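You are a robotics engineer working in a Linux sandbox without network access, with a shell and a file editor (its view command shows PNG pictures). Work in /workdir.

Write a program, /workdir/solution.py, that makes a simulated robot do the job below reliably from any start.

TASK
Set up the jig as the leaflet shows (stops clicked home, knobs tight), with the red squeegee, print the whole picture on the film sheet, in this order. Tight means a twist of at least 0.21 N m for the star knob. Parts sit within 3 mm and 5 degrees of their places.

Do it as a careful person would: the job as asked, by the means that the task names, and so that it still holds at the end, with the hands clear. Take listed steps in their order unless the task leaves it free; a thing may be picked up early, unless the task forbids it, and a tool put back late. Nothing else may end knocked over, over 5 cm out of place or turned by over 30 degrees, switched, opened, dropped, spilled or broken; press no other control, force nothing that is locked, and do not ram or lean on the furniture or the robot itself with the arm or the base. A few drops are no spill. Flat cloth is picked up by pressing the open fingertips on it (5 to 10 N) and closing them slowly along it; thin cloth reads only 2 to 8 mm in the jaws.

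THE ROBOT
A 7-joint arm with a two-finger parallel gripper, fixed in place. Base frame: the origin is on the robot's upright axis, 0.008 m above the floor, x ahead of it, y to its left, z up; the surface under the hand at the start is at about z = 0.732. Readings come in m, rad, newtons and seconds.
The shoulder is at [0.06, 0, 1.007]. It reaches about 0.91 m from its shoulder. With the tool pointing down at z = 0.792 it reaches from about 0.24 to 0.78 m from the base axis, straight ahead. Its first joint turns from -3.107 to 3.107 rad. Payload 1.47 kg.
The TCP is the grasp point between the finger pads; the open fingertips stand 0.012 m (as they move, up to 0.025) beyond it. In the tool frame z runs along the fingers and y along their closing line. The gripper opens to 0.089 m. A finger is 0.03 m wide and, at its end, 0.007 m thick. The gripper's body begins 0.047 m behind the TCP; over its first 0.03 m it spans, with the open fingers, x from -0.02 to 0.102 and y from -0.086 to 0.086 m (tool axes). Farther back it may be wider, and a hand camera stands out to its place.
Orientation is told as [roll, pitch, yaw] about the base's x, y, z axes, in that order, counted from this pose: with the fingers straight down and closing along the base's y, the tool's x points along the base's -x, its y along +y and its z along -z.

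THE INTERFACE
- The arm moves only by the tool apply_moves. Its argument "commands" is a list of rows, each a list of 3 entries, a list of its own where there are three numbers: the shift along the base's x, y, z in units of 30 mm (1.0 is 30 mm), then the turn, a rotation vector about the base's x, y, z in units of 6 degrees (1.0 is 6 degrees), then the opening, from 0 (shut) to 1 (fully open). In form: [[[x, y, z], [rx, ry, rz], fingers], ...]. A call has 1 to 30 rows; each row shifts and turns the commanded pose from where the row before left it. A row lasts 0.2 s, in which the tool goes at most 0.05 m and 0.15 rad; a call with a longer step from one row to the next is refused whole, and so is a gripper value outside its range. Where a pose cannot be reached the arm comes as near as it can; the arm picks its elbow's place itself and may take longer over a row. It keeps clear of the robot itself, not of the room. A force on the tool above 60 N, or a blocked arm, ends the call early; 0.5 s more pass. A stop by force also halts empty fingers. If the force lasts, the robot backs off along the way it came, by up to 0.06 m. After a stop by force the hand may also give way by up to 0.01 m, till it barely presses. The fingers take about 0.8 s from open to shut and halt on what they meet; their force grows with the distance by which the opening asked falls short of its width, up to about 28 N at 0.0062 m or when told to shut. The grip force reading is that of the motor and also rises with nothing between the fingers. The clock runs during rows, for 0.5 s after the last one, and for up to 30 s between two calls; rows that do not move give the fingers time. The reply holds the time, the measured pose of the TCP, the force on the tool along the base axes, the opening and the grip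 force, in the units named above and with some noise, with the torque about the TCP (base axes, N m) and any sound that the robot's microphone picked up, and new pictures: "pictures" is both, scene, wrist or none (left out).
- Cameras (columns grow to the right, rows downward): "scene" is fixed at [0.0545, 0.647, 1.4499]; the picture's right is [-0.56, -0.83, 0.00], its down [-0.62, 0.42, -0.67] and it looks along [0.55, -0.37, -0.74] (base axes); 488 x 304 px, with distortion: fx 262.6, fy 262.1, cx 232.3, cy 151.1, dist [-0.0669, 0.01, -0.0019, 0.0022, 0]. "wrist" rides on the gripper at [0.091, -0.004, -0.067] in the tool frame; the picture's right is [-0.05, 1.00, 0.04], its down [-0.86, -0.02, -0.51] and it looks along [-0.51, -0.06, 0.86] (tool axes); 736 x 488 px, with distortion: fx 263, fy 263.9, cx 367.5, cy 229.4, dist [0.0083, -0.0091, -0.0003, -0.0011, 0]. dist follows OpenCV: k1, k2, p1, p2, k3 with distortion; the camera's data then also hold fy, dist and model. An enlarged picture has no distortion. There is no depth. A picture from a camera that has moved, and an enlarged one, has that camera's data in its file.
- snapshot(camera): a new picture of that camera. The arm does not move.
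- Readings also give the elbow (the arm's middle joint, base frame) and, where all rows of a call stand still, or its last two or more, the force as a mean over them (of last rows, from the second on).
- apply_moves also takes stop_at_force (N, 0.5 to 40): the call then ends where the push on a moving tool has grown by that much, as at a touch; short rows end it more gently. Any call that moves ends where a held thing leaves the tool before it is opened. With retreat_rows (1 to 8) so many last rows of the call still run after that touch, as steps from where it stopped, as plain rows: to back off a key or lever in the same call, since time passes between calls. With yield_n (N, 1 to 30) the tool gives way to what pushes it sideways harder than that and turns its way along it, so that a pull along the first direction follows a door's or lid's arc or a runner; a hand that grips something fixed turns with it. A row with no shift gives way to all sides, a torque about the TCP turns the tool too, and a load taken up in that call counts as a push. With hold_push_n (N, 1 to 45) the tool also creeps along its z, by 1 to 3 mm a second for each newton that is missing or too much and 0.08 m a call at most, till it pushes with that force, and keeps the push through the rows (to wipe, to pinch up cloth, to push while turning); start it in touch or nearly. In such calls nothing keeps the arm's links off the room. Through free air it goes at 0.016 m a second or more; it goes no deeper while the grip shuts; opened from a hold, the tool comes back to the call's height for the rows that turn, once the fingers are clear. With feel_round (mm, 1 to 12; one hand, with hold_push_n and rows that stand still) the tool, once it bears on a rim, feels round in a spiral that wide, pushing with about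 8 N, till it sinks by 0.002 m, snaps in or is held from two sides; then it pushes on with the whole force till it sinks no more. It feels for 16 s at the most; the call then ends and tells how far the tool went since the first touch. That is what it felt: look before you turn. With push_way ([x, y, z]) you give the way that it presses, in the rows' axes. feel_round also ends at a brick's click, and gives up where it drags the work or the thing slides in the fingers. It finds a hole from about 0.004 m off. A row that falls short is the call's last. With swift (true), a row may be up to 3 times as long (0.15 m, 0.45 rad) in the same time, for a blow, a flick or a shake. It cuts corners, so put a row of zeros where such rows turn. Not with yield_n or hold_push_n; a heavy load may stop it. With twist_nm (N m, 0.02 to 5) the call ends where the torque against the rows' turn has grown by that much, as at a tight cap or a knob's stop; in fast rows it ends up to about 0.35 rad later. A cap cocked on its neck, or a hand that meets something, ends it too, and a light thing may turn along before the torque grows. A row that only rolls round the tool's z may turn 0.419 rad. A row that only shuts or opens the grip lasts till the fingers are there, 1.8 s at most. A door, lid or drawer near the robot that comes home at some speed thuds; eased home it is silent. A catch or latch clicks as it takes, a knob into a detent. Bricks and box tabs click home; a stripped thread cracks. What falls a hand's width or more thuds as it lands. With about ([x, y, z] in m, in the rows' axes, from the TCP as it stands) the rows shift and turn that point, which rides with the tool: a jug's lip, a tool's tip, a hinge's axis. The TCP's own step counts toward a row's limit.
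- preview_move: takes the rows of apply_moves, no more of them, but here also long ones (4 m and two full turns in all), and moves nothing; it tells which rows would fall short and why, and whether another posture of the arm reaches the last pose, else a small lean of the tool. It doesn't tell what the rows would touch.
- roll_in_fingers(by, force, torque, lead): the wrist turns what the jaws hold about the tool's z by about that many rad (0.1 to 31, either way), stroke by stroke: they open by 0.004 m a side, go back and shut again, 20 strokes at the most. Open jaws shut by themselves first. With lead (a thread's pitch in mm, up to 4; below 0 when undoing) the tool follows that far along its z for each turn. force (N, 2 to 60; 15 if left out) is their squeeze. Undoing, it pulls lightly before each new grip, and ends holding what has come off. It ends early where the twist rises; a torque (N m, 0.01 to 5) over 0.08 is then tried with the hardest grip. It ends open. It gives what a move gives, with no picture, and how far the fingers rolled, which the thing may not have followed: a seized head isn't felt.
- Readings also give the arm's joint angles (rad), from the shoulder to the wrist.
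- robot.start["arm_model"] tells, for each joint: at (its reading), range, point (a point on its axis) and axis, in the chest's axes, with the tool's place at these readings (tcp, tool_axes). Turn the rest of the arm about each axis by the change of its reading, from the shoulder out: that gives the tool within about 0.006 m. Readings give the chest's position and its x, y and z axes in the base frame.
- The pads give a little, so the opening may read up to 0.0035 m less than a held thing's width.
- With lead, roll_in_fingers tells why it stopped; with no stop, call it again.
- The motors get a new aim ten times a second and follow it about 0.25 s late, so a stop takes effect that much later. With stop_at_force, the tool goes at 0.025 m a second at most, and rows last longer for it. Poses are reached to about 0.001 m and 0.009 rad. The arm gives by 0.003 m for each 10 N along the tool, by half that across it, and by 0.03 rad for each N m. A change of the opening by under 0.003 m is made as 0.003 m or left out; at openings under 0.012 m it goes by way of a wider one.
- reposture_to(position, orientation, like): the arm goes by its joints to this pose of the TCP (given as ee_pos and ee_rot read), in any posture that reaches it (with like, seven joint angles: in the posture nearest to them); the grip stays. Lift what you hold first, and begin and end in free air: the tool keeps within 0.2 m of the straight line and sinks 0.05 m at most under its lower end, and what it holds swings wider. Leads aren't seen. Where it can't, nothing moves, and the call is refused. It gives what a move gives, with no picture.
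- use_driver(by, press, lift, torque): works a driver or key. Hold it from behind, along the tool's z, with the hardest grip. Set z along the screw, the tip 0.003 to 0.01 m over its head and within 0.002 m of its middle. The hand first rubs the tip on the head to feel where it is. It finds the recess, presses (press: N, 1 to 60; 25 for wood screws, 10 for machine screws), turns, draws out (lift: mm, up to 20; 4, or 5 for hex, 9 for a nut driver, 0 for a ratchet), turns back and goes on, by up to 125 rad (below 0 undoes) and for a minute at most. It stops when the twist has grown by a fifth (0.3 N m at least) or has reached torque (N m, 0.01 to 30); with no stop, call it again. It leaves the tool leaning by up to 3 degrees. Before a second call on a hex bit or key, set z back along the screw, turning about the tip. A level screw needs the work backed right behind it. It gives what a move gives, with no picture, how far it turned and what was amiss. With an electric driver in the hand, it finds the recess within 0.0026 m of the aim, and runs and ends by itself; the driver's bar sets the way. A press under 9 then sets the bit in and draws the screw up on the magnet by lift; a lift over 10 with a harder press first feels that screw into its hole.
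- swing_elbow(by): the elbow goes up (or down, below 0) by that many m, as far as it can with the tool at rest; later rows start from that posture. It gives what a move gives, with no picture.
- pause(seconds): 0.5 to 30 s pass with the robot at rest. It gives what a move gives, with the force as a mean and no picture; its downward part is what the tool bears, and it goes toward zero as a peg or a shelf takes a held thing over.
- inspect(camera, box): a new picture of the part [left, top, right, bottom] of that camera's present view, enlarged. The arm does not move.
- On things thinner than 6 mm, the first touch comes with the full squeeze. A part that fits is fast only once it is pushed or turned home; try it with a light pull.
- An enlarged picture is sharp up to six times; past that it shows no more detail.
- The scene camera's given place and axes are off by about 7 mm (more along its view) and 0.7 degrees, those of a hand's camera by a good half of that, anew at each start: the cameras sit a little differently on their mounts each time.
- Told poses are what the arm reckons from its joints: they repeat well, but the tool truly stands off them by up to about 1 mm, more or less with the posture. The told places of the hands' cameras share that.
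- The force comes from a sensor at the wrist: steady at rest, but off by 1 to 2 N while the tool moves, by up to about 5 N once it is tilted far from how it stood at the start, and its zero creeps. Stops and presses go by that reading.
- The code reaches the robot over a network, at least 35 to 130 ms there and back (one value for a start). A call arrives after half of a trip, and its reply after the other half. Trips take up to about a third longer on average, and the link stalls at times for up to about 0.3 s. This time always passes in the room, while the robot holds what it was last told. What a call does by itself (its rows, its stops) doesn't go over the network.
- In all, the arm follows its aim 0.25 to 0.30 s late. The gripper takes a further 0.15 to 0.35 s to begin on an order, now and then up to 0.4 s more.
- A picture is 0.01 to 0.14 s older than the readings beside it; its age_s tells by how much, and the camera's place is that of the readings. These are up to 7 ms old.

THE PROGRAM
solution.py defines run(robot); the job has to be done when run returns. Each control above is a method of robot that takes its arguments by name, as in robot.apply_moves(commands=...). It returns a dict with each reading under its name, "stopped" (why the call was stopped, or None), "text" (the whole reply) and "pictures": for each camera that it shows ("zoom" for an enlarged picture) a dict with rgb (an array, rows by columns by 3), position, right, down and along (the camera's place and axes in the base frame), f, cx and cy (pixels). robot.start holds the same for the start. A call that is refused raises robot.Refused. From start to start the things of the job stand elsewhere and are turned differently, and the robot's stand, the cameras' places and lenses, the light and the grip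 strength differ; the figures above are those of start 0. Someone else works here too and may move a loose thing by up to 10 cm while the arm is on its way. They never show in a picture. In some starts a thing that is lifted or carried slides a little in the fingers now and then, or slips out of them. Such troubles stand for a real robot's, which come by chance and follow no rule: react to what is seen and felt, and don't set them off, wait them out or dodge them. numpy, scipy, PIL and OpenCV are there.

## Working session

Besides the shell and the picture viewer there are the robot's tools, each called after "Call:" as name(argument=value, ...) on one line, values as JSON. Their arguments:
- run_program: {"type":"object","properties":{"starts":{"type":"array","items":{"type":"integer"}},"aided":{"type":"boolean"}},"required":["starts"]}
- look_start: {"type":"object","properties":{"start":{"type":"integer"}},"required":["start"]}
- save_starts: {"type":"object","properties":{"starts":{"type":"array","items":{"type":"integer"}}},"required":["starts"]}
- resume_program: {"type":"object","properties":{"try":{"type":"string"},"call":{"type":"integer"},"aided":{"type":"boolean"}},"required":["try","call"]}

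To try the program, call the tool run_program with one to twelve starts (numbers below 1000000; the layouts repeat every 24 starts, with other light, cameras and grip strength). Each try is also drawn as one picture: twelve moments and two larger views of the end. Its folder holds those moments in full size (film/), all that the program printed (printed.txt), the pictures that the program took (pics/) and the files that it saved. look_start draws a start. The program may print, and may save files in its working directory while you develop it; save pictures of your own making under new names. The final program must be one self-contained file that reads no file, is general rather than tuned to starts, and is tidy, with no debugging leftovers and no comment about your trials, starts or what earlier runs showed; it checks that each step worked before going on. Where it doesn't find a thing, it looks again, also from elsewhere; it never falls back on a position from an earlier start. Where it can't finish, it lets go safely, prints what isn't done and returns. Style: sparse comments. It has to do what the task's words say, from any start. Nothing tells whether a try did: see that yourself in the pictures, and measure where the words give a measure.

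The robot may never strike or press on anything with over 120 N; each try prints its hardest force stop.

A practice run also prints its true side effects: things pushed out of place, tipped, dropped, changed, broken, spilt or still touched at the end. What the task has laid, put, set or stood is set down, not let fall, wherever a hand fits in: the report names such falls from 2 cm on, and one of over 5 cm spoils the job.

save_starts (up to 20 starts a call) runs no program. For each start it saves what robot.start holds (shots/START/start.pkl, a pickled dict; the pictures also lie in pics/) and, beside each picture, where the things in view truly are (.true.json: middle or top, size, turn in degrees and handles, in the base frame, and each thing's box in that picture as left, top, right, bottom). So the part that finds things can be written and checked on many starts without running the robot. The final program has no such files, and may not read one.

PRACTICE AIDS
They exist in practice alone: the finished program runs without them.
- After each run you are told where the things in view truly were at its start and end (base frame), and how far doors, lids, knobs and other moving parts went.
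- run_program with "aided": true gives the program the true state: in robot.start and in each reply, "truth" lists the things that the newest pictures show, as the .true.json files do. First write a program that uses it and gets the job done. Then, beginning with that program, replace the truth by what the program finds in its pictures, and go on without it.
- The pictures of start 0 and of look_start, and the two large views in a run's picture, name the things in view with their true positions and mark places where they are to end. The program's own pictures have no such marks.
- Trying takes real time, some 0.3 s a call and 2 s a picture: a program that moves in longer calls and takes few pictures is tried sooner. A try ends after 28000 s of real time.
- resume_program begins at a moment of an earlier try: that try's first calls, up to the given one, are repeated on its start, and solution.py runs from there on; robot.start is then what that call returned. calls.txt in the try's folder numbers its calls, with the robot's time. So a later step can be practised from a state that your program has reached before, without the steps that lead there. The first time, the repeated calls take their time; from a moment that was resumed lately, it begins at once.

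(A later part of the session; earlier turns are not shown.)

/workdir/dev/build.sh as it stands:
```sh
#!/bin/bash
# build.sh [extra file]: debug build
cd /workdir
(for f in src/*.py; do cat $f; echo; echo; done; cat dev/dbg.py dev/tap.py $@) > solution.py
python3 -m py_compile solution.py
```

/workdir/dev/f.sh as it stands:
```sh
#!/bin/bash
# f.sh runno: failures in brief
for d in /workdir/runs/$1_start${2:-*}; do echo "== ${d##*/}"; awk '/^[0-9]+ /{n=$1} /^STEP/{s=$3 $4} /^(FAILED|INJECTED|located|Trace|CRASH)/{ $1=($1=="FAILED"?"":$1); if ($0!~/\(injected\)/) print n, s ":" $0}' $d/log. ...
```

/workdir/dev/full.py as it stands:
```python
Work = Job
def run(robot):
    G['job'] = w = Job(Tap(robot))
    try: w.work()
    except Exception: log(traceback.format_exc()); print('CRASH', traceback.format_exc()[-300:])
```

```bash
cd /workdir && cat src/p_job.py
```

```text
TWIST = 0.3
THREAD = 0.0065
STROKE = 4 * np.pi / 3
PRINT_FORCE = 13.0


def both_ways(pose):
    return [pose, pose * Pose(R=rz(np.pi))]


class Job(Handler):
    def __init__(self, robot):
        super().__init__(robot)
        self.begun = []
        self.bare = None
        self.strokes = 0

    def is_caught(self):
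        """Feels whether a pin holds the part from both sides."""
        arm, middle, felt = self.arm, self.arm.aim, []
        for side in (1, -1):
            arm.move(middle.shifted(side * 0.0027 * middle.R[:, 1]), 0.003, rest=2)
            felt.append(np.array([arm.pose.p, -arm.force]) @ middle.R[:, 1])
        arm.move(middle)
        play, force = felt[0] - felt[1]
        log('caught', round(play * 1000, 1), round(force, 1))
        return force > 2 + 1000 * play

    def slip_on(self, tool, slack, depth):
        """Lowers the held part onto a pin that goes so deep into it, feeling for the hole if it lands on the tip."""
        arm = self.arm
        self.press(tool, 4, 0.004)
        for force, radius in ((6, 4), (12, 7)):
            found = arm.height_over(tool) < slack
            self.check_grip()
            found = found or arm.push(force, feel_round=radius)
            self.check_grip()
            log('slip_on', arm.height_over(tool))
            if found and (arm.height_over(tool) < 0.01 if depth > 0.02 else self.is_caught()):
                return
        raise Failed(f"the {self.held.kind} did not go on")

    def fit_at(self, kind, home, aside):
        """The part that best fits what is seen at its place, from above or from so far aside."""
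        thing = Thing(kind, home)
        self.hover(home([aside, 0, 0.22 if kind in ROUND else 0.26]))
        if kind in ROUND:
            view = self.zoom(home.p, 0.035)
            return fit_round(Shot(view, kind), view.project(home.p), home.p[2] - thing.rest_height, True)
        thing.quality = fit_outline([Shot(self.look(), kind)], thing, (0.005, 0.002, 0.001), least=0.5)
        return thing

    def sits(self, kind, home):
        """Sees whether such a part is at its place; if so, it counts as part of the jig from now on."""
        near = [t for t in self.bench.all(kind) if norm((t.pose.p - home.p)[:2]) < 0.012]
        least, most = (0.85, 0.0025) if kind == "screen" else (0.6, 0.0035)
        thing = self.fit_at(kind, home, 0.0)
        if thing.quality < least:
            thing = self.fit_at(kind, home, -0.06)
        off = norm(thing.pose.p - home.p) if kind in ROUND else np.abs(thing.pose(thing.corners) - home(thing.corners)).max()
        log('sits', kind, round(thing.quality, 2), off, off_truth(self, thing))
        if thing.quality < least or off > most:
            for other in near:
                other.fixed, other.quality = False, 0.0
            return None
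        thing.pose, thing.fixed = Pose(home.p, thing.pose.R), True
        self.bench.forget(*near)
        self.bench.things.append(thing)
        return thing

    def mount(self, kind, home, put):
        """Puts a part in its place, unless an earlier try has left one there."""
        there = home in self.begun and self.sits(kind, home)
        self.begun.append(home)
        if not there:
            put(kind, home)
            there = self.sits(kind, home)
        if not there:
            raise Failed(f"the {kind} is not at its place")
        return there

    def put_round(self, kind, home):
        def places(thing, grip):
            pose = Pose(home.p, grip.axes)
            lowest = grip.tool(pose)(self.hand.points(grip.width)[:, :3])[:, 2].min()
            return self.turned(grip, pose.raised(max(0.0, self.jig.p[2] + 0.002 - lowest)))

        depth = {"stop": PIN_HEIGHT, "spacer": STUD_HEIGHT, "knob": 0.007}[kind]
        place = self.fetch(kind, places)
        self.arm.heard.clear()
        self.slip_on(self.carry(place, depth + 0.016), 0.0025, depth)
        self.release(Pose(home.p, place.R))

    def put_screen(self, kind, home):
        arm, clear = self.arm, self.jig.R @ vec(-0.0025, -0.0025, 0)
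        tool = self.carry(self.fetch(kind, lambda thing, grip: [home.shifted(clear)]), 0.063)
        height = self.press(tool, 7, 0.004)
        log('screen down', height)
        self.check_grip()
        if not -0.0085 < height < 0.012:
            raise Failed("the screen does not lie flat")
        arm.move(arm.aim.shifted(-clear + 0.0005 * UP), 0.001, stop_at_force=6)
        self.release(home)

    def put_bar(self, kind, home):
        place = self.fetch(kind, lambda thing, grip: both_ways(home))
        self.slip_on(self.carry(place, 0.039), 0.004, 0.023)
        self.release(place)

    def fit_stop(self, home):
        def clicked():
            return any("snap" in sound for sound in arm.heard)

        arm, stop = self.arm, self.mount("stop", home, self.put_round)
        tool = self.poke(home.p + stop.rest_height * UP)
        stop.fixed = abs(self.press(tool, 15)) < 0.003
        for force in (20, 25, 30, 35, 40, 45, 45):
            if stop.fixed and not clicked():
                arm.push(force, 0.0004 * arm.force * (1, 1, 0))  # Giving way sideways keeps the push straight.
        if stop.fixed and not clicked():
            arm.move(arm.aim.raised(-0.006), 0.002)
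        arm.move(tool.raised(0.04), 0.01)
        arm.rise(0.03)
        if not stop.fixed or not clicked():
            raise Failed("the stop did not click home")

    def tighten(self, knob):
        """Turns the knob in strokes that keep the wrist well within its range. Returns whether it took the full twist."""
        def off_middle(tool):
            q = self.reach(tool) if self.room(tool, self.hand.points(0.045), [knob]) > 0.002 else None
            return np.inf if q is None else abs(q[6] + STROKE / 2)

        arm = self.arm
        tool = min((pinch(knob.pose.p, knob.pose.yaw + k * np.pi / 3, 0, 0.03, 0.007) for k in range(6)), key=off_middle)
        if off_middle(tool) > 1:
            raise Failed("the hand has no room at the knob")
        self.travel(tool.raised(0.03), 0.045)
        if arm.move(tool, 0.005, rest=1, stop_at_force=6):
            raise Failed("the fingers met something beside the knob")
        for turns in np.arange(1, 17) * STROKE / (2 * np.pi):
            stopped = arm.screw(STROKE, torque=TWIST)
            if stopped:
                break
            arm.jaws(0.045)
            back = tool.raised(-min(turns * MM, THREAD))
            arm.through([Pose(back.p, rz(-STROKE / 2) @ back.R), back], swing=0.145, rest=1)
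        arm.rise(0.03)
        return "torque asked" in (stopped or "")

    def fit_knob(self, home):
        knob = self.mount("knob", home, self.put_round)
        tight = self.tighten(knob)
        height = self.press(self.poke(home.p + knob.rest_height * UP).raised(-THREAD), 3)
        self.arm.rise(0.02)
        log('knob top', height)
        knob.pose = home.raised(height - THREAD)
        if not tight or abs(height) > 0.003:
            raise Failed("the knob is not tight")

    def square_screen(self, home):
        """Pushes the screen up to its stops from within, if it has left them."""
        arm = self.arm
        for _ in range(3):
            if self.sits("screen", home):
                return
            tool = self.poke(home.p + 0.002 * UP)
            if arm.move(tool, 0.005, stop_at_force=4):
                break
            for way in (0.09 * home.R[:, 1], 0.12 * home.R[:, 0]):
                arm.move(tool.shifted(way), 0.005, stop_at_force=10)
                arm.move(tool, 0.02)
        raise Failed("the screen is not at its stops")

    def stroke(self, place):
        """Draws the lip from the ink over the mesh. Returns whether it went all the way, pressing as it should."""
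        arm, tool = self.arm, self.carry(place, 0.04)
        free = arm.force[2]
        if not -0.008 < self.press(tool, 5, 0.004) < 0.012:
            raise Failed("the lip did not reach the mesh")
        arm.push(PRINT_FORCE, rest=7)
        push = PRINT_FORCE + float(np.clip(PRINT_FORCE - (arm.force[2] - free), -1, 4))
        stopped = arm.push(push, -0.19 * self.jig.R[:, 0], 0.0066, rest=0)
        pressed = arm.force[2] - free
        log('stroke', push, pressed, stopped)
        self.check_grip()
        arm.rise(0.045)
        return not stopped and pressed > 10.5

    def bare_share(self):
        """How much of the stencil's middle shows teal; ink drawn over it lessens that."""
        view, xs = self.look_down(self.jig([0, 0, 0.26])), np.arange(-0.05, 0.05, 0.001)
        plan, valid = view.plan(self.jig.raised(STRIP_HEIGHT), xs, xs, tint(view, "screen"))
        log('bare', plan[valid].mean())
        return plan[valid].mean()

    def put_back(self):
        """Sets the squeegee in its holder, the way round that it was if the arm can."""
        rack = max(both_ways(self.bench.all("holder")[0].pose.raised(0.057)),
                   key=lambda pose: (self.reach(pose * self.hold.inv()) is not None, pose.R[:, 0] @ self.origin.R[:, 0]))
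        self.slip_on(self.carry(rack, 0.06), 0.008, 0.04)
        self.release(rack)

    def put_aside(self):
        if self.held.kind == "squeegee" and self.origin.R[2, 2] > 0.9:
            with contextlib.suppress(Failed):
                return self.put_back()
        return super().put_aside()

    def print_picture(self):
        self.bare = self.bare or self.bare_share()
        place = self.fetch("squeegee", lambda thing, grip: both_ways(self.jig * Pose([0.108, 0, 0.0545])))
        for _ in range(4):
            if self.strokes < 2:
                self.strokes += self.stroke(place)
        self.put_back()
        if self.strokes < 2 or self.bare_share() > 0.85 * self.bare:
            self.strokes = 0
            raise Failed("the ink was not drawn over the whole stencil")

    def steps(self):
        def at(point, height):
            return self.jig * Pose(point + height * UP)

        yield "look over the table", self.survey, lambda: ()
        for k, pin in enumerate(PINS):
            yield f"stop {k + 1}", self.fit_stop, lambda: (at(pin, 0.0105),)
        yield "screen", self.mount, lambda: ("screen", at(0, 0.0155), self.put_screen)
        for k, stud in enumerate(STUDS):
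            yield f"spacer {k + 1}", self.mount, lambda: ("spacer", at(stud, 0.0135), self.put_round)
        for k, stud in enumerate(STUDS[::2]):
            yield f"bar {k + 1}", self.mount, lambda: ("bar", at(stud * (0, 1, 0), 0.0325), self.put_bar)
        yield "screen at its stops", self.square_screen, lambda: (at(0, 0.0155),)
        for k, stud in enumerate(STUDS):
            yield f"knob {k + 1}", self.fit_knob, lambda: (at(stud, 0.056),)
        yield "print", self.print_picture, lambda: ()

    def attempt(self, step, args, tries=10):
        """Returns None once the step has worked, else why its last try failed."""
        for _ in range(tries):
            try:
                step(*args)
                return None
            except (Failed, self.robot.Refused) as error:
                why = str(error)
                log('FAILED', step.__name__, why)
                snap(self)
            if step != self.let_go and self.attempt(self.let_go, (), 3) and self.held:
                break
        return why

    def withdraw(self):
        """Lowers what is still held till it rests, lets go and lifts the hand clear."""
        arm = self.arm
        if self.held:
            self.press(arm.aim.raised(self.table - arm.aim.p[2]), 4, 0.005)
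            self.release(arm.pose * self.hold)
        self.climb(arm.aim, arm.aim.raised(max(0.0, self.table + 0.22 - arm.aim.p[2])))

    def work(self):
        steps = self.steps()
        for k, (name, step, args) in enumerate(steps):
            if k < G.get('from', 0): continue
            log('STEP', k, name); k and save_state(self, f's{k}')
            why = self.attempt(step, args())
            if why:
                self.attempt(self.withdraw, (), 2)
                print(f"Not done ({why}):", ", ".join([name] + [later for later, _, _ in steps]))
                return
        print("The jig is set up and the picture is printed.")
```

```bash
cd /workdir; pgrep -af mc.py | head -3; wc -l /tmp/mc.txt; grep ^BAD /tmp/mc.txt | cut -c1-170 | head -30; grep -c swing_elbow dev/dry.py
```

```text
19325 timeout 1500 python3 dev/mc.py 0 300
138 /tmp/mc.txt
BAD 23 lay1 bar [ 223. -228.] r0.75 208s MR N1 MR N1 MR N2 MR N1 MR N2 MR N1 MR N2 MR N1 MR N2 MR N1 MR N2 MR N1 MR N2 MR N1 MR N2 MR N1 no way to take the bar
1
```

```bash
cd /workdir; pgrep -af mc.py | head -1; wc -l /tmp/mc.txt; grep ^BAD /tmp/mc.txt | cut -c1-140 | head -30
```

```text
19325 timeout 1500 python3 dev/mc.py 0 300
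226 /tmp/mc.txt
BAD 23 lay1 bar [ 223. -228.] r0.75 208s MR N1 MR N1 MR N2 MR N1 MR N2 MR N1 MR N2 MR N1 MR N2 MR N1 MR N2 MR N1 MR N2 MR N1 MR N2 MR N1 no 
BAD 201 lay7 knob [ 313. -423.] r0.89 1s  no pose to look from
```

```bash
cd /workdir && pkill -f mc.py; cp -r src src_060 && dev/build.sh dev/full.py && echo built
```

```text
built
```

Call:
run_program(starts=[245,241,267,268,271,272,274,275], aided=true)

```text
start 245: the program ran to its end; ended at 1809 s after 721 calls; force stops 0; side effects: none; picture: runs/060_start245/film.png
truly, at the start (base frame, m): teal printing screen middle [0.013, 0.747, 0.744], turned -132.0 degrees; brass spacer middle [0.467, 0.151, 0.745], turned -30.0 degrees; brass spacer middle [0.608, 0.007, 0.745], turned -100.0 degrees; brass spacer middle [0.546, 0.431, 0.745], turned 141.0 degrees; brass spacer middle [0.401, 0.213, 0.745], turned -116.0 degrees; clamp bar middle [0.565, 0.182, 0.736], turned -45.0 degrees; clamp bar middle [0.659, 0.163, 0.736], turned -51.0 degrees; register stop middle [0.44, 0.299, 0.74], turned 124.0 degrees; register stop middle [0.355, 0.209, 0.74], turned 160.0 degrees; register stop middle [0.662, 0.397, 0.74], turned 58.0 degrees; star knob middle [0.355, 0.168, 0.745], turned -136.0 degrees; star knob middle [0.469, 0.264, 0.745], turned -88.0 degrees; star knob middle [0.407, 0.273, 0.745], turned 37.0 degrees; star knob middle [0.523, 0.316, 0.745], turned -132.0 degrees; red squeegee middle [0.63, 0.351, 0.789], turned -39.0 degrees; film sheet middle [0.301, 0.423, 0.75], its own corners [[0.166, 0.392, 0.75], [0.297, 0.284, 0.75], [0.437, 0.454, 0.75], [0.305, 0.562, 0.75]], 100% lying open
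truly, at the end (base frame, m): teal printing screen middle [0.306, 0.43, 0.764], turned -39.0 degrees; clamp bar middle [0.208, 0.509, 0.781], turned -39.0 degrees; clamp bar middle [0.405, 0.349, 0.781], turned -40.0 degrees; register stop middle [0.45, 0.51, 0.76], turned -49.0 degrees; register stop middle [0.357, 0.586, 0.76], turned -12.0 degrees; star knob middle [0.351, 0.283, 0.799], turned 141.0 degrees; star knob middle [0.458, 0.414, 0.799], turned -74.0 degrees; star knob middle [0.262, 0.575, 0.799], turned 109.0 degrees; star knob middle [0.154, 0.444, 0.799], turned -167.0 degrees; red squeegee middle [0.63, 0.351, 0.789], turned -39.0 degrees; film sheet middle [0.301, 0.423, 0.75], its own corners [[0.166, 0.392, 0.75], [0.297, 0.284, 0.75], [0.437, 0.454, 0.75], [0.305, 0.562, 0.75]], 100% lying open; leaflet middle [0.562, 0.654, 0.862], turned -41.0 degrees
The jig is set up and the picture is printed.

start 241: the program ran to its end; ended at 1564 s after 653 calls; force stops 0; side effects: none; picture: runs/060_start241/film.png
truly, at the start (base frame, m): teal printing screen middle [0.556, 0.544, 0.762], turned -3.0 degrees; brass spacer middle [0.552, -0.195, 0.763], turned -121.0 degrees; brass spacer middle [0.482, -0.368, 0.763], turned -81.0 degrees; brass spacer middle [0.685, -0.064, 0.763], turned 177.0 degrees; brass spacer middle [0.52, -0.097, 0.763], turned 80.0 degrees; clamp bar middle [0.782, -0.122, 0.754], turned -176.0 degrees; clamp bar middle [0.681, -0.347, 0.754], turned 75.0 degrees; register stop middle [0.447, -0.116, 0.758], turned -34.0 degrees; register stop middle [0.63, -0.118, 0.758], turned 166.0 degrees; register stop middle [0.589, -0.128, 0.758], turned 38.0 degrees; star knob middle [0.626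, -0.406, 0.763], turned 105.0 degrees; star knob middle [0.454, -0.181, 0.763], turned -128.0 degrees; star knob middle [0.614, -0.192, 0.763], turned 169.0 degrees; star knob middle [0.679, -0.154, 0.763], turned -23.0 degrees; red squeegee middle [0.734, -0.168, 0.807], turned -88.0 degrees; film sheet middle [0.569, 0.126, 0.768], its own corners [[0.456, 0.206, 0.768], [0.463, 0.036, 0.768], [0.683, 0.045, 0.768], [0.676, 0.215, 0.768]], 100% lying open
truly, at the end (base frame, m): teal printing screen middle [0.578, 0.126, 0.782], turned -88.0 degrees; clamp bar middle [0.573, 0.254, 0.799], turned 92.0 degrees; clamp bar middle [0.583, -0.001, 0.799], turned 93.0 degrees; register stop middle [0.728, 0.192, 0.778], turned 117.0 degrees; register stop middle [0.733, 0.072, 0.778], turned 95.0 degrees; star knob middle [0.497, -0.004, 0.817], turned 122.0 degrees; star knob middle [0.657, 0.256, 0.817], turned -118.0 degrees; star knob middle [0.667, 0.002, 0.817], turned -118.0 degrees; star knob middle [0.487, 0.25, 0.817], turned -156.0 degrees; red squeegee middle [0.735, -0.167, 0.807], turned -88.0 degrees; film sheet middle [0.569, 0.126, 0.768], its own corners [[0.456, 0.206, 0.768], [0.463, 0.036, 0.768], [0.683, 0.045, 0.768], [0.676, 0.215, 0.768]], 100% lying open; leaflet middle [0.947, 0.172, 0.879], turned -78.0 degrees
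The jig is set up and the picture is printed.

start 267: the program ran to its end; ended at 1734 s after 706 calls; force stops 0; side effects: none; picture: runs/060_start267/film.png
truly, at the start (base frame, m): teal printing screen middle [0.118, 0.649, 0.749], turned 120.0 degrees; brass spacer middle [0.534, 0.103, 0.75], turned -16.0 degrees; brass spacer middle [0.409, 0.151, 0.75], turned 72.0 degrees; brass spacer middle [0.434, 0.076, 0.75], turned -125.0 degrees; brass spacer middle [0.567, 0.258, 0.75], turned -38.0 degrees; clamp bar middle [0.592, 0.046, 0.741], turned -50.0 degrees; clamp bar middle [0.726, 0.01, 0.741], turned 128.0 degrees; register stop middle [0.58, 0.289, 0.744], turned -95.0 degrees; register stop middle [0.72, 0.317, 0.744], turned 57.0 degrees; register stop middle [0.557, 0.422, 0.744], turned 68.0 degrees; star knob middle [0.52, 0.321, 0.749], turned -103.0 degrees; star knob middle [0.739, 0.189, 0.749], turned 104.0 degrees; star knob middle [0.406, 0.203, 0.749], turned 123.0 degrees; star knob middle [0.476, 0.175, 0.749], turned 2.0 degrees; red squeegee middle [0.645, 0.285, 0.793], turned -45.0 degrees; film sheet middle [0.324, 0.387, 0.754], its own corners [[0.186, 0.368, 0.754], [0.308, 0.248, 0.754], [0.462, 0.405, 0.754], [0.341, 0.525, 0.754]], 100% lying open
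truly, at the end (base frame, m): teal printing screen middle [0.33, 0.393, 0.769], turned -45.0 degrees; clamp bar middle [0.239, 0.482, 0.785], turned -45.0 degrees; clamp bar middle [0.42, 0.304, 0.785], turned 135.0 degrees; register stop middle [0.395, 0.544, 0.765], turned -36.0 degrees; register stop middle [0.48, 0.46, 0.765], turned 140.0 degrees; star knob middle [0.18, 0.421, 0.803], turned -164.0 degrees; star knob middle [0.361, 0.243, 0.803], turned -10.0 degrees; star knob middle [0.299, 0.542, 0.803], turned 67.0 degrees; star knob middle [0.48, 0.364, 0.803], turned 46.0 degrees; red squeegee middle [0.646, 0.286, 0.793], turned -45.0 degrees; film sheet middle [0.324, 0.387, 0.754], its own corners [[0.186, 0.368, 0.754], [0.308, 0.248, 0.754], [0.462, 0.405, 0.754], [0.341, 0.525, 0.754]], 100% lying open; leaflet middle [0.617, 0.643, 0.859], turned -49.0 degrees
The jig is set up and the picture is printed.

start 268: the program ran to its end; ended at 1793 s after 721 calls; force stops 0; side effects: none; picture: runs/060_start268/film.png
truly, at the start (base frame, m): teal printing screen middle [0.072, 0.71, 0.746], turned -69.0 degrees; brass spacer middle [0.403, 0.147, 0.747], turned 42.0 degrees; brass spacer middle [0.592, 0.461, 0.747], turned -28.0 degrees; brass spacer middle [0.717, 0.233, 0.747], turned 23.0 degrees; brass spacer middle [0.702, 0.382, 0.747], turned -81.0 degrees; clamp bar middle [0.548, 0.184, 0.738], turned -63.0 degrees; clamp bar middle [0.728, 0.146, 0.738], turned -52.0 degrees; register stop middle [0.536, 0.257, 0.741], turned -28.0 degrees; register stop middle [0.427, 0.308, 0.741], turned 66.0 degrees; star knob middle [0.672, 0.423, 0.746], turned -54.0 degrees; star knob middle [0.652, 0.16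, 0.746], turned 128.0 degrees; star knob middle [0.524, 0.38, 0.746], turned -56.0 degrees; star knob middle [0.501, 0.318, 0.746], turned -162.0 degrees; red squeegee middle [0.639, 0.358, 0.79], turned -40.0 degrees; film sheet middle [0.311, 0.435, 0.752], its own corners [[0.175, 0.406, 0.751], [0.305, 0.296, 0.752], [0.447, 0.464, 0.751], [0.317, 0.574, 0.752]], 100% lying open
truly, at the end (base frame, m): teal printing screen middle [0.316, 0.441, 0.766], turned -40.0 degrees; clamp bar middle [0.22, 0.524, 0.783], turned -40.0 degrees; clamp bar middle [0.414, 0.36, 0.783], turned -40.0 degrees; register stop middle [0.461, 0.52, 0.762], turned 169.0 degrees; register stop middle [0.37, 0.597, 0.762], turned -96.0 degrees; star knob middle [0.468, 0.424, 0.8], turned 110.0 degrees; star knob middle [0.358, 0.294, 0.8], turned 166.0 degrees; star knob middle [0.164, 0.458, 0.8], turned -132.0 degrees; star knob middle [0.274, 0.588, 0.8], turned -166.0 degrees; red squeegee middle [0.639, 0.359, 0.79], turned -40.0 degrees; film sheet middle [0.311, 0.435, 0.752], its own corners [[0.175, 0.406, 0.751], [0.305, 0.296, 0.752], [0.447, 0.464, 0.751], [0.317, 0.574, 0.752]], 100% lying open; leaflet middle [0.595, 0.711, 0.87], turned -47.0 degrees
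The jig is set up and the picture is printed.

start 271: the program ran to its end; ended at 1728 s after 710 calls; force stops 0; side effects: none; picture: runs/060_start271/film.png
truly, at the start (base frame, m): teal printing screen middle [0.198, 0.696, 0.745], turned 118.0 degrees; brass spacer middle [0.646, 0.14, 0.746], turned -58.0 degrees; brass spacer middle [0.685, 0.385, 0.746], turned 111.0 degrees; brass spacer middle [0.532, 0.076, 0.746], turned 137.0 degrees; brass spacer middle [0.537, 0.275, 0.746], turned -93.0 degrees; clamp bar middle [0.663, 0.049, 0.737], turned -35.0 degrees; clamp bar middle [0.79, 0.061, 0.737], turned -45.0 degrees; register stop middle [0.444, 0.092, 0.74], turned -156.0 degrees; register stop middle [0.582, 0.09, 0.74], turned -81.0 degrees; star knob middle [0.574, 0.308, 0.745], turned 96.0 degrees; star knob middle [0.56, 0.172, 0.745], turned 79.0 degrees; star knob middle [0.814, 0.27, 0.745], turned 111.0 degrees; star knob middle [0.464, 0.186, 0.745], turned 106.0 degrees; red squeegee middle [0.692, 0.273, 0.789], turned -44.0 degrees; film sheet middle [0.37, 0.372, 0.75], its own corners [[0.233, 0.352, 0.75], [0.355, 0.234, 0.75], [0.508, 0.392, 0.75], [0.386, 0.51, 0.75]], 100% lying open
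truly, at the end (base frame, m): teal printing screen middle [0.376, 0.378, 0.765], turned -44.0 degrees; clamp bar middle [0.284, 0.466, 0.781], turned -44.0 degrees; clamp bar middle [0.467, 0.29, 0.781], turned -44.0 degrees; register stop middle [0.44, 0.53, 0.761], turned 133.0 degrees; register stop middle [0.526, 0.446, 0.761], turned -95.0 degrees; star knob middle [0.226, 0.405, 0.799], turned 16.0 degrees; star knob middle [0.526, 0.35, 0.799], turned 76.0 degrees; star knob middle [0.408, 0.228, 0.799], turned -44.0 degrees; star knob middle [0.344, 0.527, 0.799], turned 167.0 degrees; red squeegee middle [0.693, 0.273, 0.789], turned -44.0 degrees; film sheet middle [0.37, 0.372, 0.75], its own corners [[0.233, 0.352, 0.75], [0.355, 0.234, 0.75], [0.508, 0.392, 0.75], [0.386, 0.51, 0.75]], 100% lying open
The jig is set up and the picture is printed.

start 272: the program ran to its end; ended at 1917 s after 777 calls; force stops 0; side effects: none; picture: runs/060_start272/film.png
truly, at the start (base frame, m): teal printing screen middle [0.157, 0.604, 0.762], turned -10.0 degrees; brass spacer middle [0.503, 0.119, 0.763], turned 90.0 degrees; brass spacer middle [0.492, 0.174, 0.763], turned 7.0 degrees; brass spacer middle [0.588, 0.163, 0.763], turned -83.0 degrees; brass spacer middle [0.623, 0.226, 0.763], turned -149.0 degrees; clamp bar middle [0.647, 0.063, 0.754], turned -51.0 degrees; clamp bar middle [0.725, 0.008, 0.754], turned -68.0 degrees; register stop middle [0.663, 0.233, 0.757], turned -154.0 degrees; register stop middle [0.803, -0.035, 0.757], turned 97.0 degrees; register stop middle [0.53, 0.203, 0.757], turned -69.0 degrees; star knob middle [0.604, 0.422, 0.762], turned -73.0 degrees; star knob middle [0.594, 0.471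, 0.762], turned -173.0 degrees; star knob middle [0.732, 0.312, 0.762], turned 147.0 degrees; star knob middle [0.404, 0.105, 0.762], turned 53.0 degrees; red squeegee middle [0.712, 0.241, 0.806], turned -45.0 degrees; film sheet middle [0.391, 0.343, 0.767], its own corners [[0.253, 0.324, 0.767], [0.374, 0.205, 0.767], [0.529, 0.362, 0.767], [0.407, 0.481, 0.767]], 100% lying open
truly, at the end (base frame, m): teal printing screen middle [0.397, 0.349, 0.782], turned -45.0 degrees; clamp bar middle [0.305, 0.438, 0.798], turned -44.0 degrees; clamp bar middle [0.487, 0.26, 0.798], turned -45.0 degrees; register stop middle [0.547, 0.416, 0.778], turned -94.0 degrees; register stop middle [0.461, 0.5, 0.778], turned 142.0 degrees; star knob middle [0.246, 0.377, 0.816], turned -133.0 degrees; star knob middle [0.547, 0.32, 0.816], turned 156.0 degrees; star knob middle [0.427, 0.199, 0.816], turned -49.0 degrees; star knob middle [0.366, 0.498, 0.816], turned -25.0 degrees; red squeegee middle [0.712, 0.242, 0.806], turned -45.0 degrees; film sheet middle [0.391, 0.343, 0.767], its own corners [[0.253, 0.324, 0.767], [0.374, 0.205, 0.767], [0.529, 0.362, 0.767], [0.407, 0.481, 0.767]], 100% lying open; leaflet middle [0.703, 0.593, 0.889], turned -41.0 degrees
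The jig is set up and the picture is printed.

start 274: the program ran to its end; ended at 1675 s after 692 calls; force stops 0; side effects: none; picture: runs/060_start274/film.png
truly, at the start (base frame, m): teal printing screen middle [0.176, 0.786, 0.752], turned -94.0 degrees; brass spacer middle [0.56, -0.04, 0.753], turned 33.0 degrees; brass spacer middle [0.402, 0.156, 0.753], turned 39.0 degrees; brass spacer middle [0.763, 0.23, 0.753], turned -173.0 degrees; brass spacer middle [0.683, 0.308, 0.753], turned 11.0 degrees; clamp bar middle [0.518, 0.102, 0.744], turned -62.0 degrees; clamp bar middle [0.668, -0.018, 0.744], turned 162.0 degrees; register stop middle [0.509, 0.271, 0.748], turned -32.0 degrees; register stop middle [0.645, 0.19, 0.748], turned -31.0 degrees; star knob middle [0.484, -0.011, 0.753], turned -75.0 degrees; star knob middle [0.47, 0.168, 0.753], turned 25.0 degrees; star knob middle [0.455, 0.241, 0.753], turned 2.0 degrees; star knob middle [0.572, 0.448, 0.753], turned 173.0 degrees; red squeegee middle [0.636, 0.273, 0.797], turned -51.0 degrees; film sheet middle [0.33, 0.412, 0.758], its own corners [[0.191, 0.41, 0.758], [0.297, 0.277, 0.758], [0.469, 0.415, 0.758], [0.363, 0.547, 0.758]], 100% lying open
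truly, at the end (base frame, m): teal printing screen middle [0.336, 0.418, 0.772], turned -51.0 degrees; clamp bar middle [0.257, 0.518, 0.789], turned -51.0 degrees; clamp bar middle [0.416, 0.319, 0.789], turned 128.0 degrees; register stop middle [0.493, 0.466, 0.769], turned 159.0 degrees; star knob middle [0.349, 0.265, 0.807], turned -25.0 degrees; star knob middle [0.482, 0.371, 0.807], turned 40.0 degrees; star knob middle [0.323, 0.57, 0.807], turned 7.0 degrees; star knob middle [0.19, 0.464, 0.807], turned 4.0 degrees; red squeegee middle [0.637, 0.274, 0.797], turned -51.0 degrees; film sheet middle [0.33, 0.412, 0.758], its own corners [[0.191, 0.41, 0.758], [0.297, 0.277, 0.758], [0.469, 0.415, 0.758], [0.363, 0.547, 0.758]], 100% lying open; leaflet middle [0.654, 0.601, 0.878], turned -58.0 degrees
The jig is set up and the picture is printed.

start 275: the program ran to its end; ended at 1699 s after 680 calls; force stops 0; side effects: none; picture: runs/060_start275/film.png
truly, at the start (base frame, m): teal printing screen middle [0.11, 0.667, 0.749], turned -19.0 degrees; brass spacer middle [0.534, 0.305, 0.75], turned 65.0 degrees; brass spacer middle [0.468, 0.176, 0.75], turned -88.0 degrees; brass spacer middle [0.453, 0.228, 0.75], turned 90.0 degrees; brass spacer middle [0.427, 0.044, 0.75], turned -89.0 degrees; clamp bar middle [0.57, 0.074, 0.741], turned -32.0 degrees; clamp bar middle [0.622, 0.02, 0.741], turned -40.0 degrees; register stop middle [0.677, -0.009, 0.745], turned 95.0 degrees; register stop middle [0.495, 0.455, 0.745], turned -59.0 degrees; register stop middle [0.34, 0.131, 0.745], turned -114.0 degrees; star knob middle [0.492, 0.107, 0.75], turned 4.0 degrees; star knob middle [0.395, 0.11, 0.75], turned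 22.0 degrees; star knob middle [0.626, 0.37, 0.75], turned -4.0 degrees; star knob middle [0.492, 0.508, 0.75], turned 145.0 degrees; red squeegee middle [0.625, 0.281, 0.794], turned -44.0 degrees; film sheet middle [0.303, 0.379, 0.755], its own corners [[0.165, 0.358, 0.755], [0.288, 0.24, 0.755], [0.44, 0.399, 0.755], [0.318, 0.517, 0.755]], 100% lying open
truly, at the end (base frame, m): teal printing screen middle [0.308, 0.385, 0.769], turned -44.0 degrees; clamp bar middle [0.217, 0.474, 0.786], turned -44.0 degrees; clamp bar middle [0.401, 0.297, 0.786], turned -44.0 degrees; register stop middle [0.371, 0.537, 0.765], turned 168.0 degrees; register stop middle [0.458, 0.454, 0.765], turned -14.0 degrees; star knob middle [0.459, 0.358, 0.804], turned 3.0 degrees; star knob middle [0.341, 0.235, 0.804], turned 39.0 degrees; star knob middle [0.158, 0.411, 0.804], turned -70.0 degrees; star knob middle [0.276, 0.534, 0.804], turned 136.0 degrees; red squeegee middle [0.626, 0.282, 0.794], turned -44.0 degrees; film sheet middle [0.303, 0.379, 0.755], its own corners [[0.165, 0.358, 0.755], [0.288, 0.24, 0.755], [0.44, 0.399, 0.755], [0.318, 0.517, 0.755]], 100% lying open
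The jig is set up and the picture is printed.
```

```bash
cd /workdir && dev/f.sh 060 | cut -c1-600; python3 dev/final.py
```

```text
== 060_start241

== 060_start245

== 060_start267
218 screen: the screen is not where it was
== 060_start268
307 bar1: SLIP | 331 bar1:located bar 0.81 5 [ -45. -342. -12.] [-0. -0.01 1. ]  [ 0.1 -0.8 -1.1] tilt 0
== 060_start271
548 knob4: SLIP
== 060_start272
57 stop1: no clear way | 158 stop3: no clear way (+1) | 310 spacer3: SLIP | 495 knob2: the knob is not where it was
== 060_start274
154 stop3: SLIP | 232 spacer1: the spacer is not where it was
== 060_start275
347 knob1: the knob is not where it was
undefined set()
unused []
lines 2183 longest 132
```

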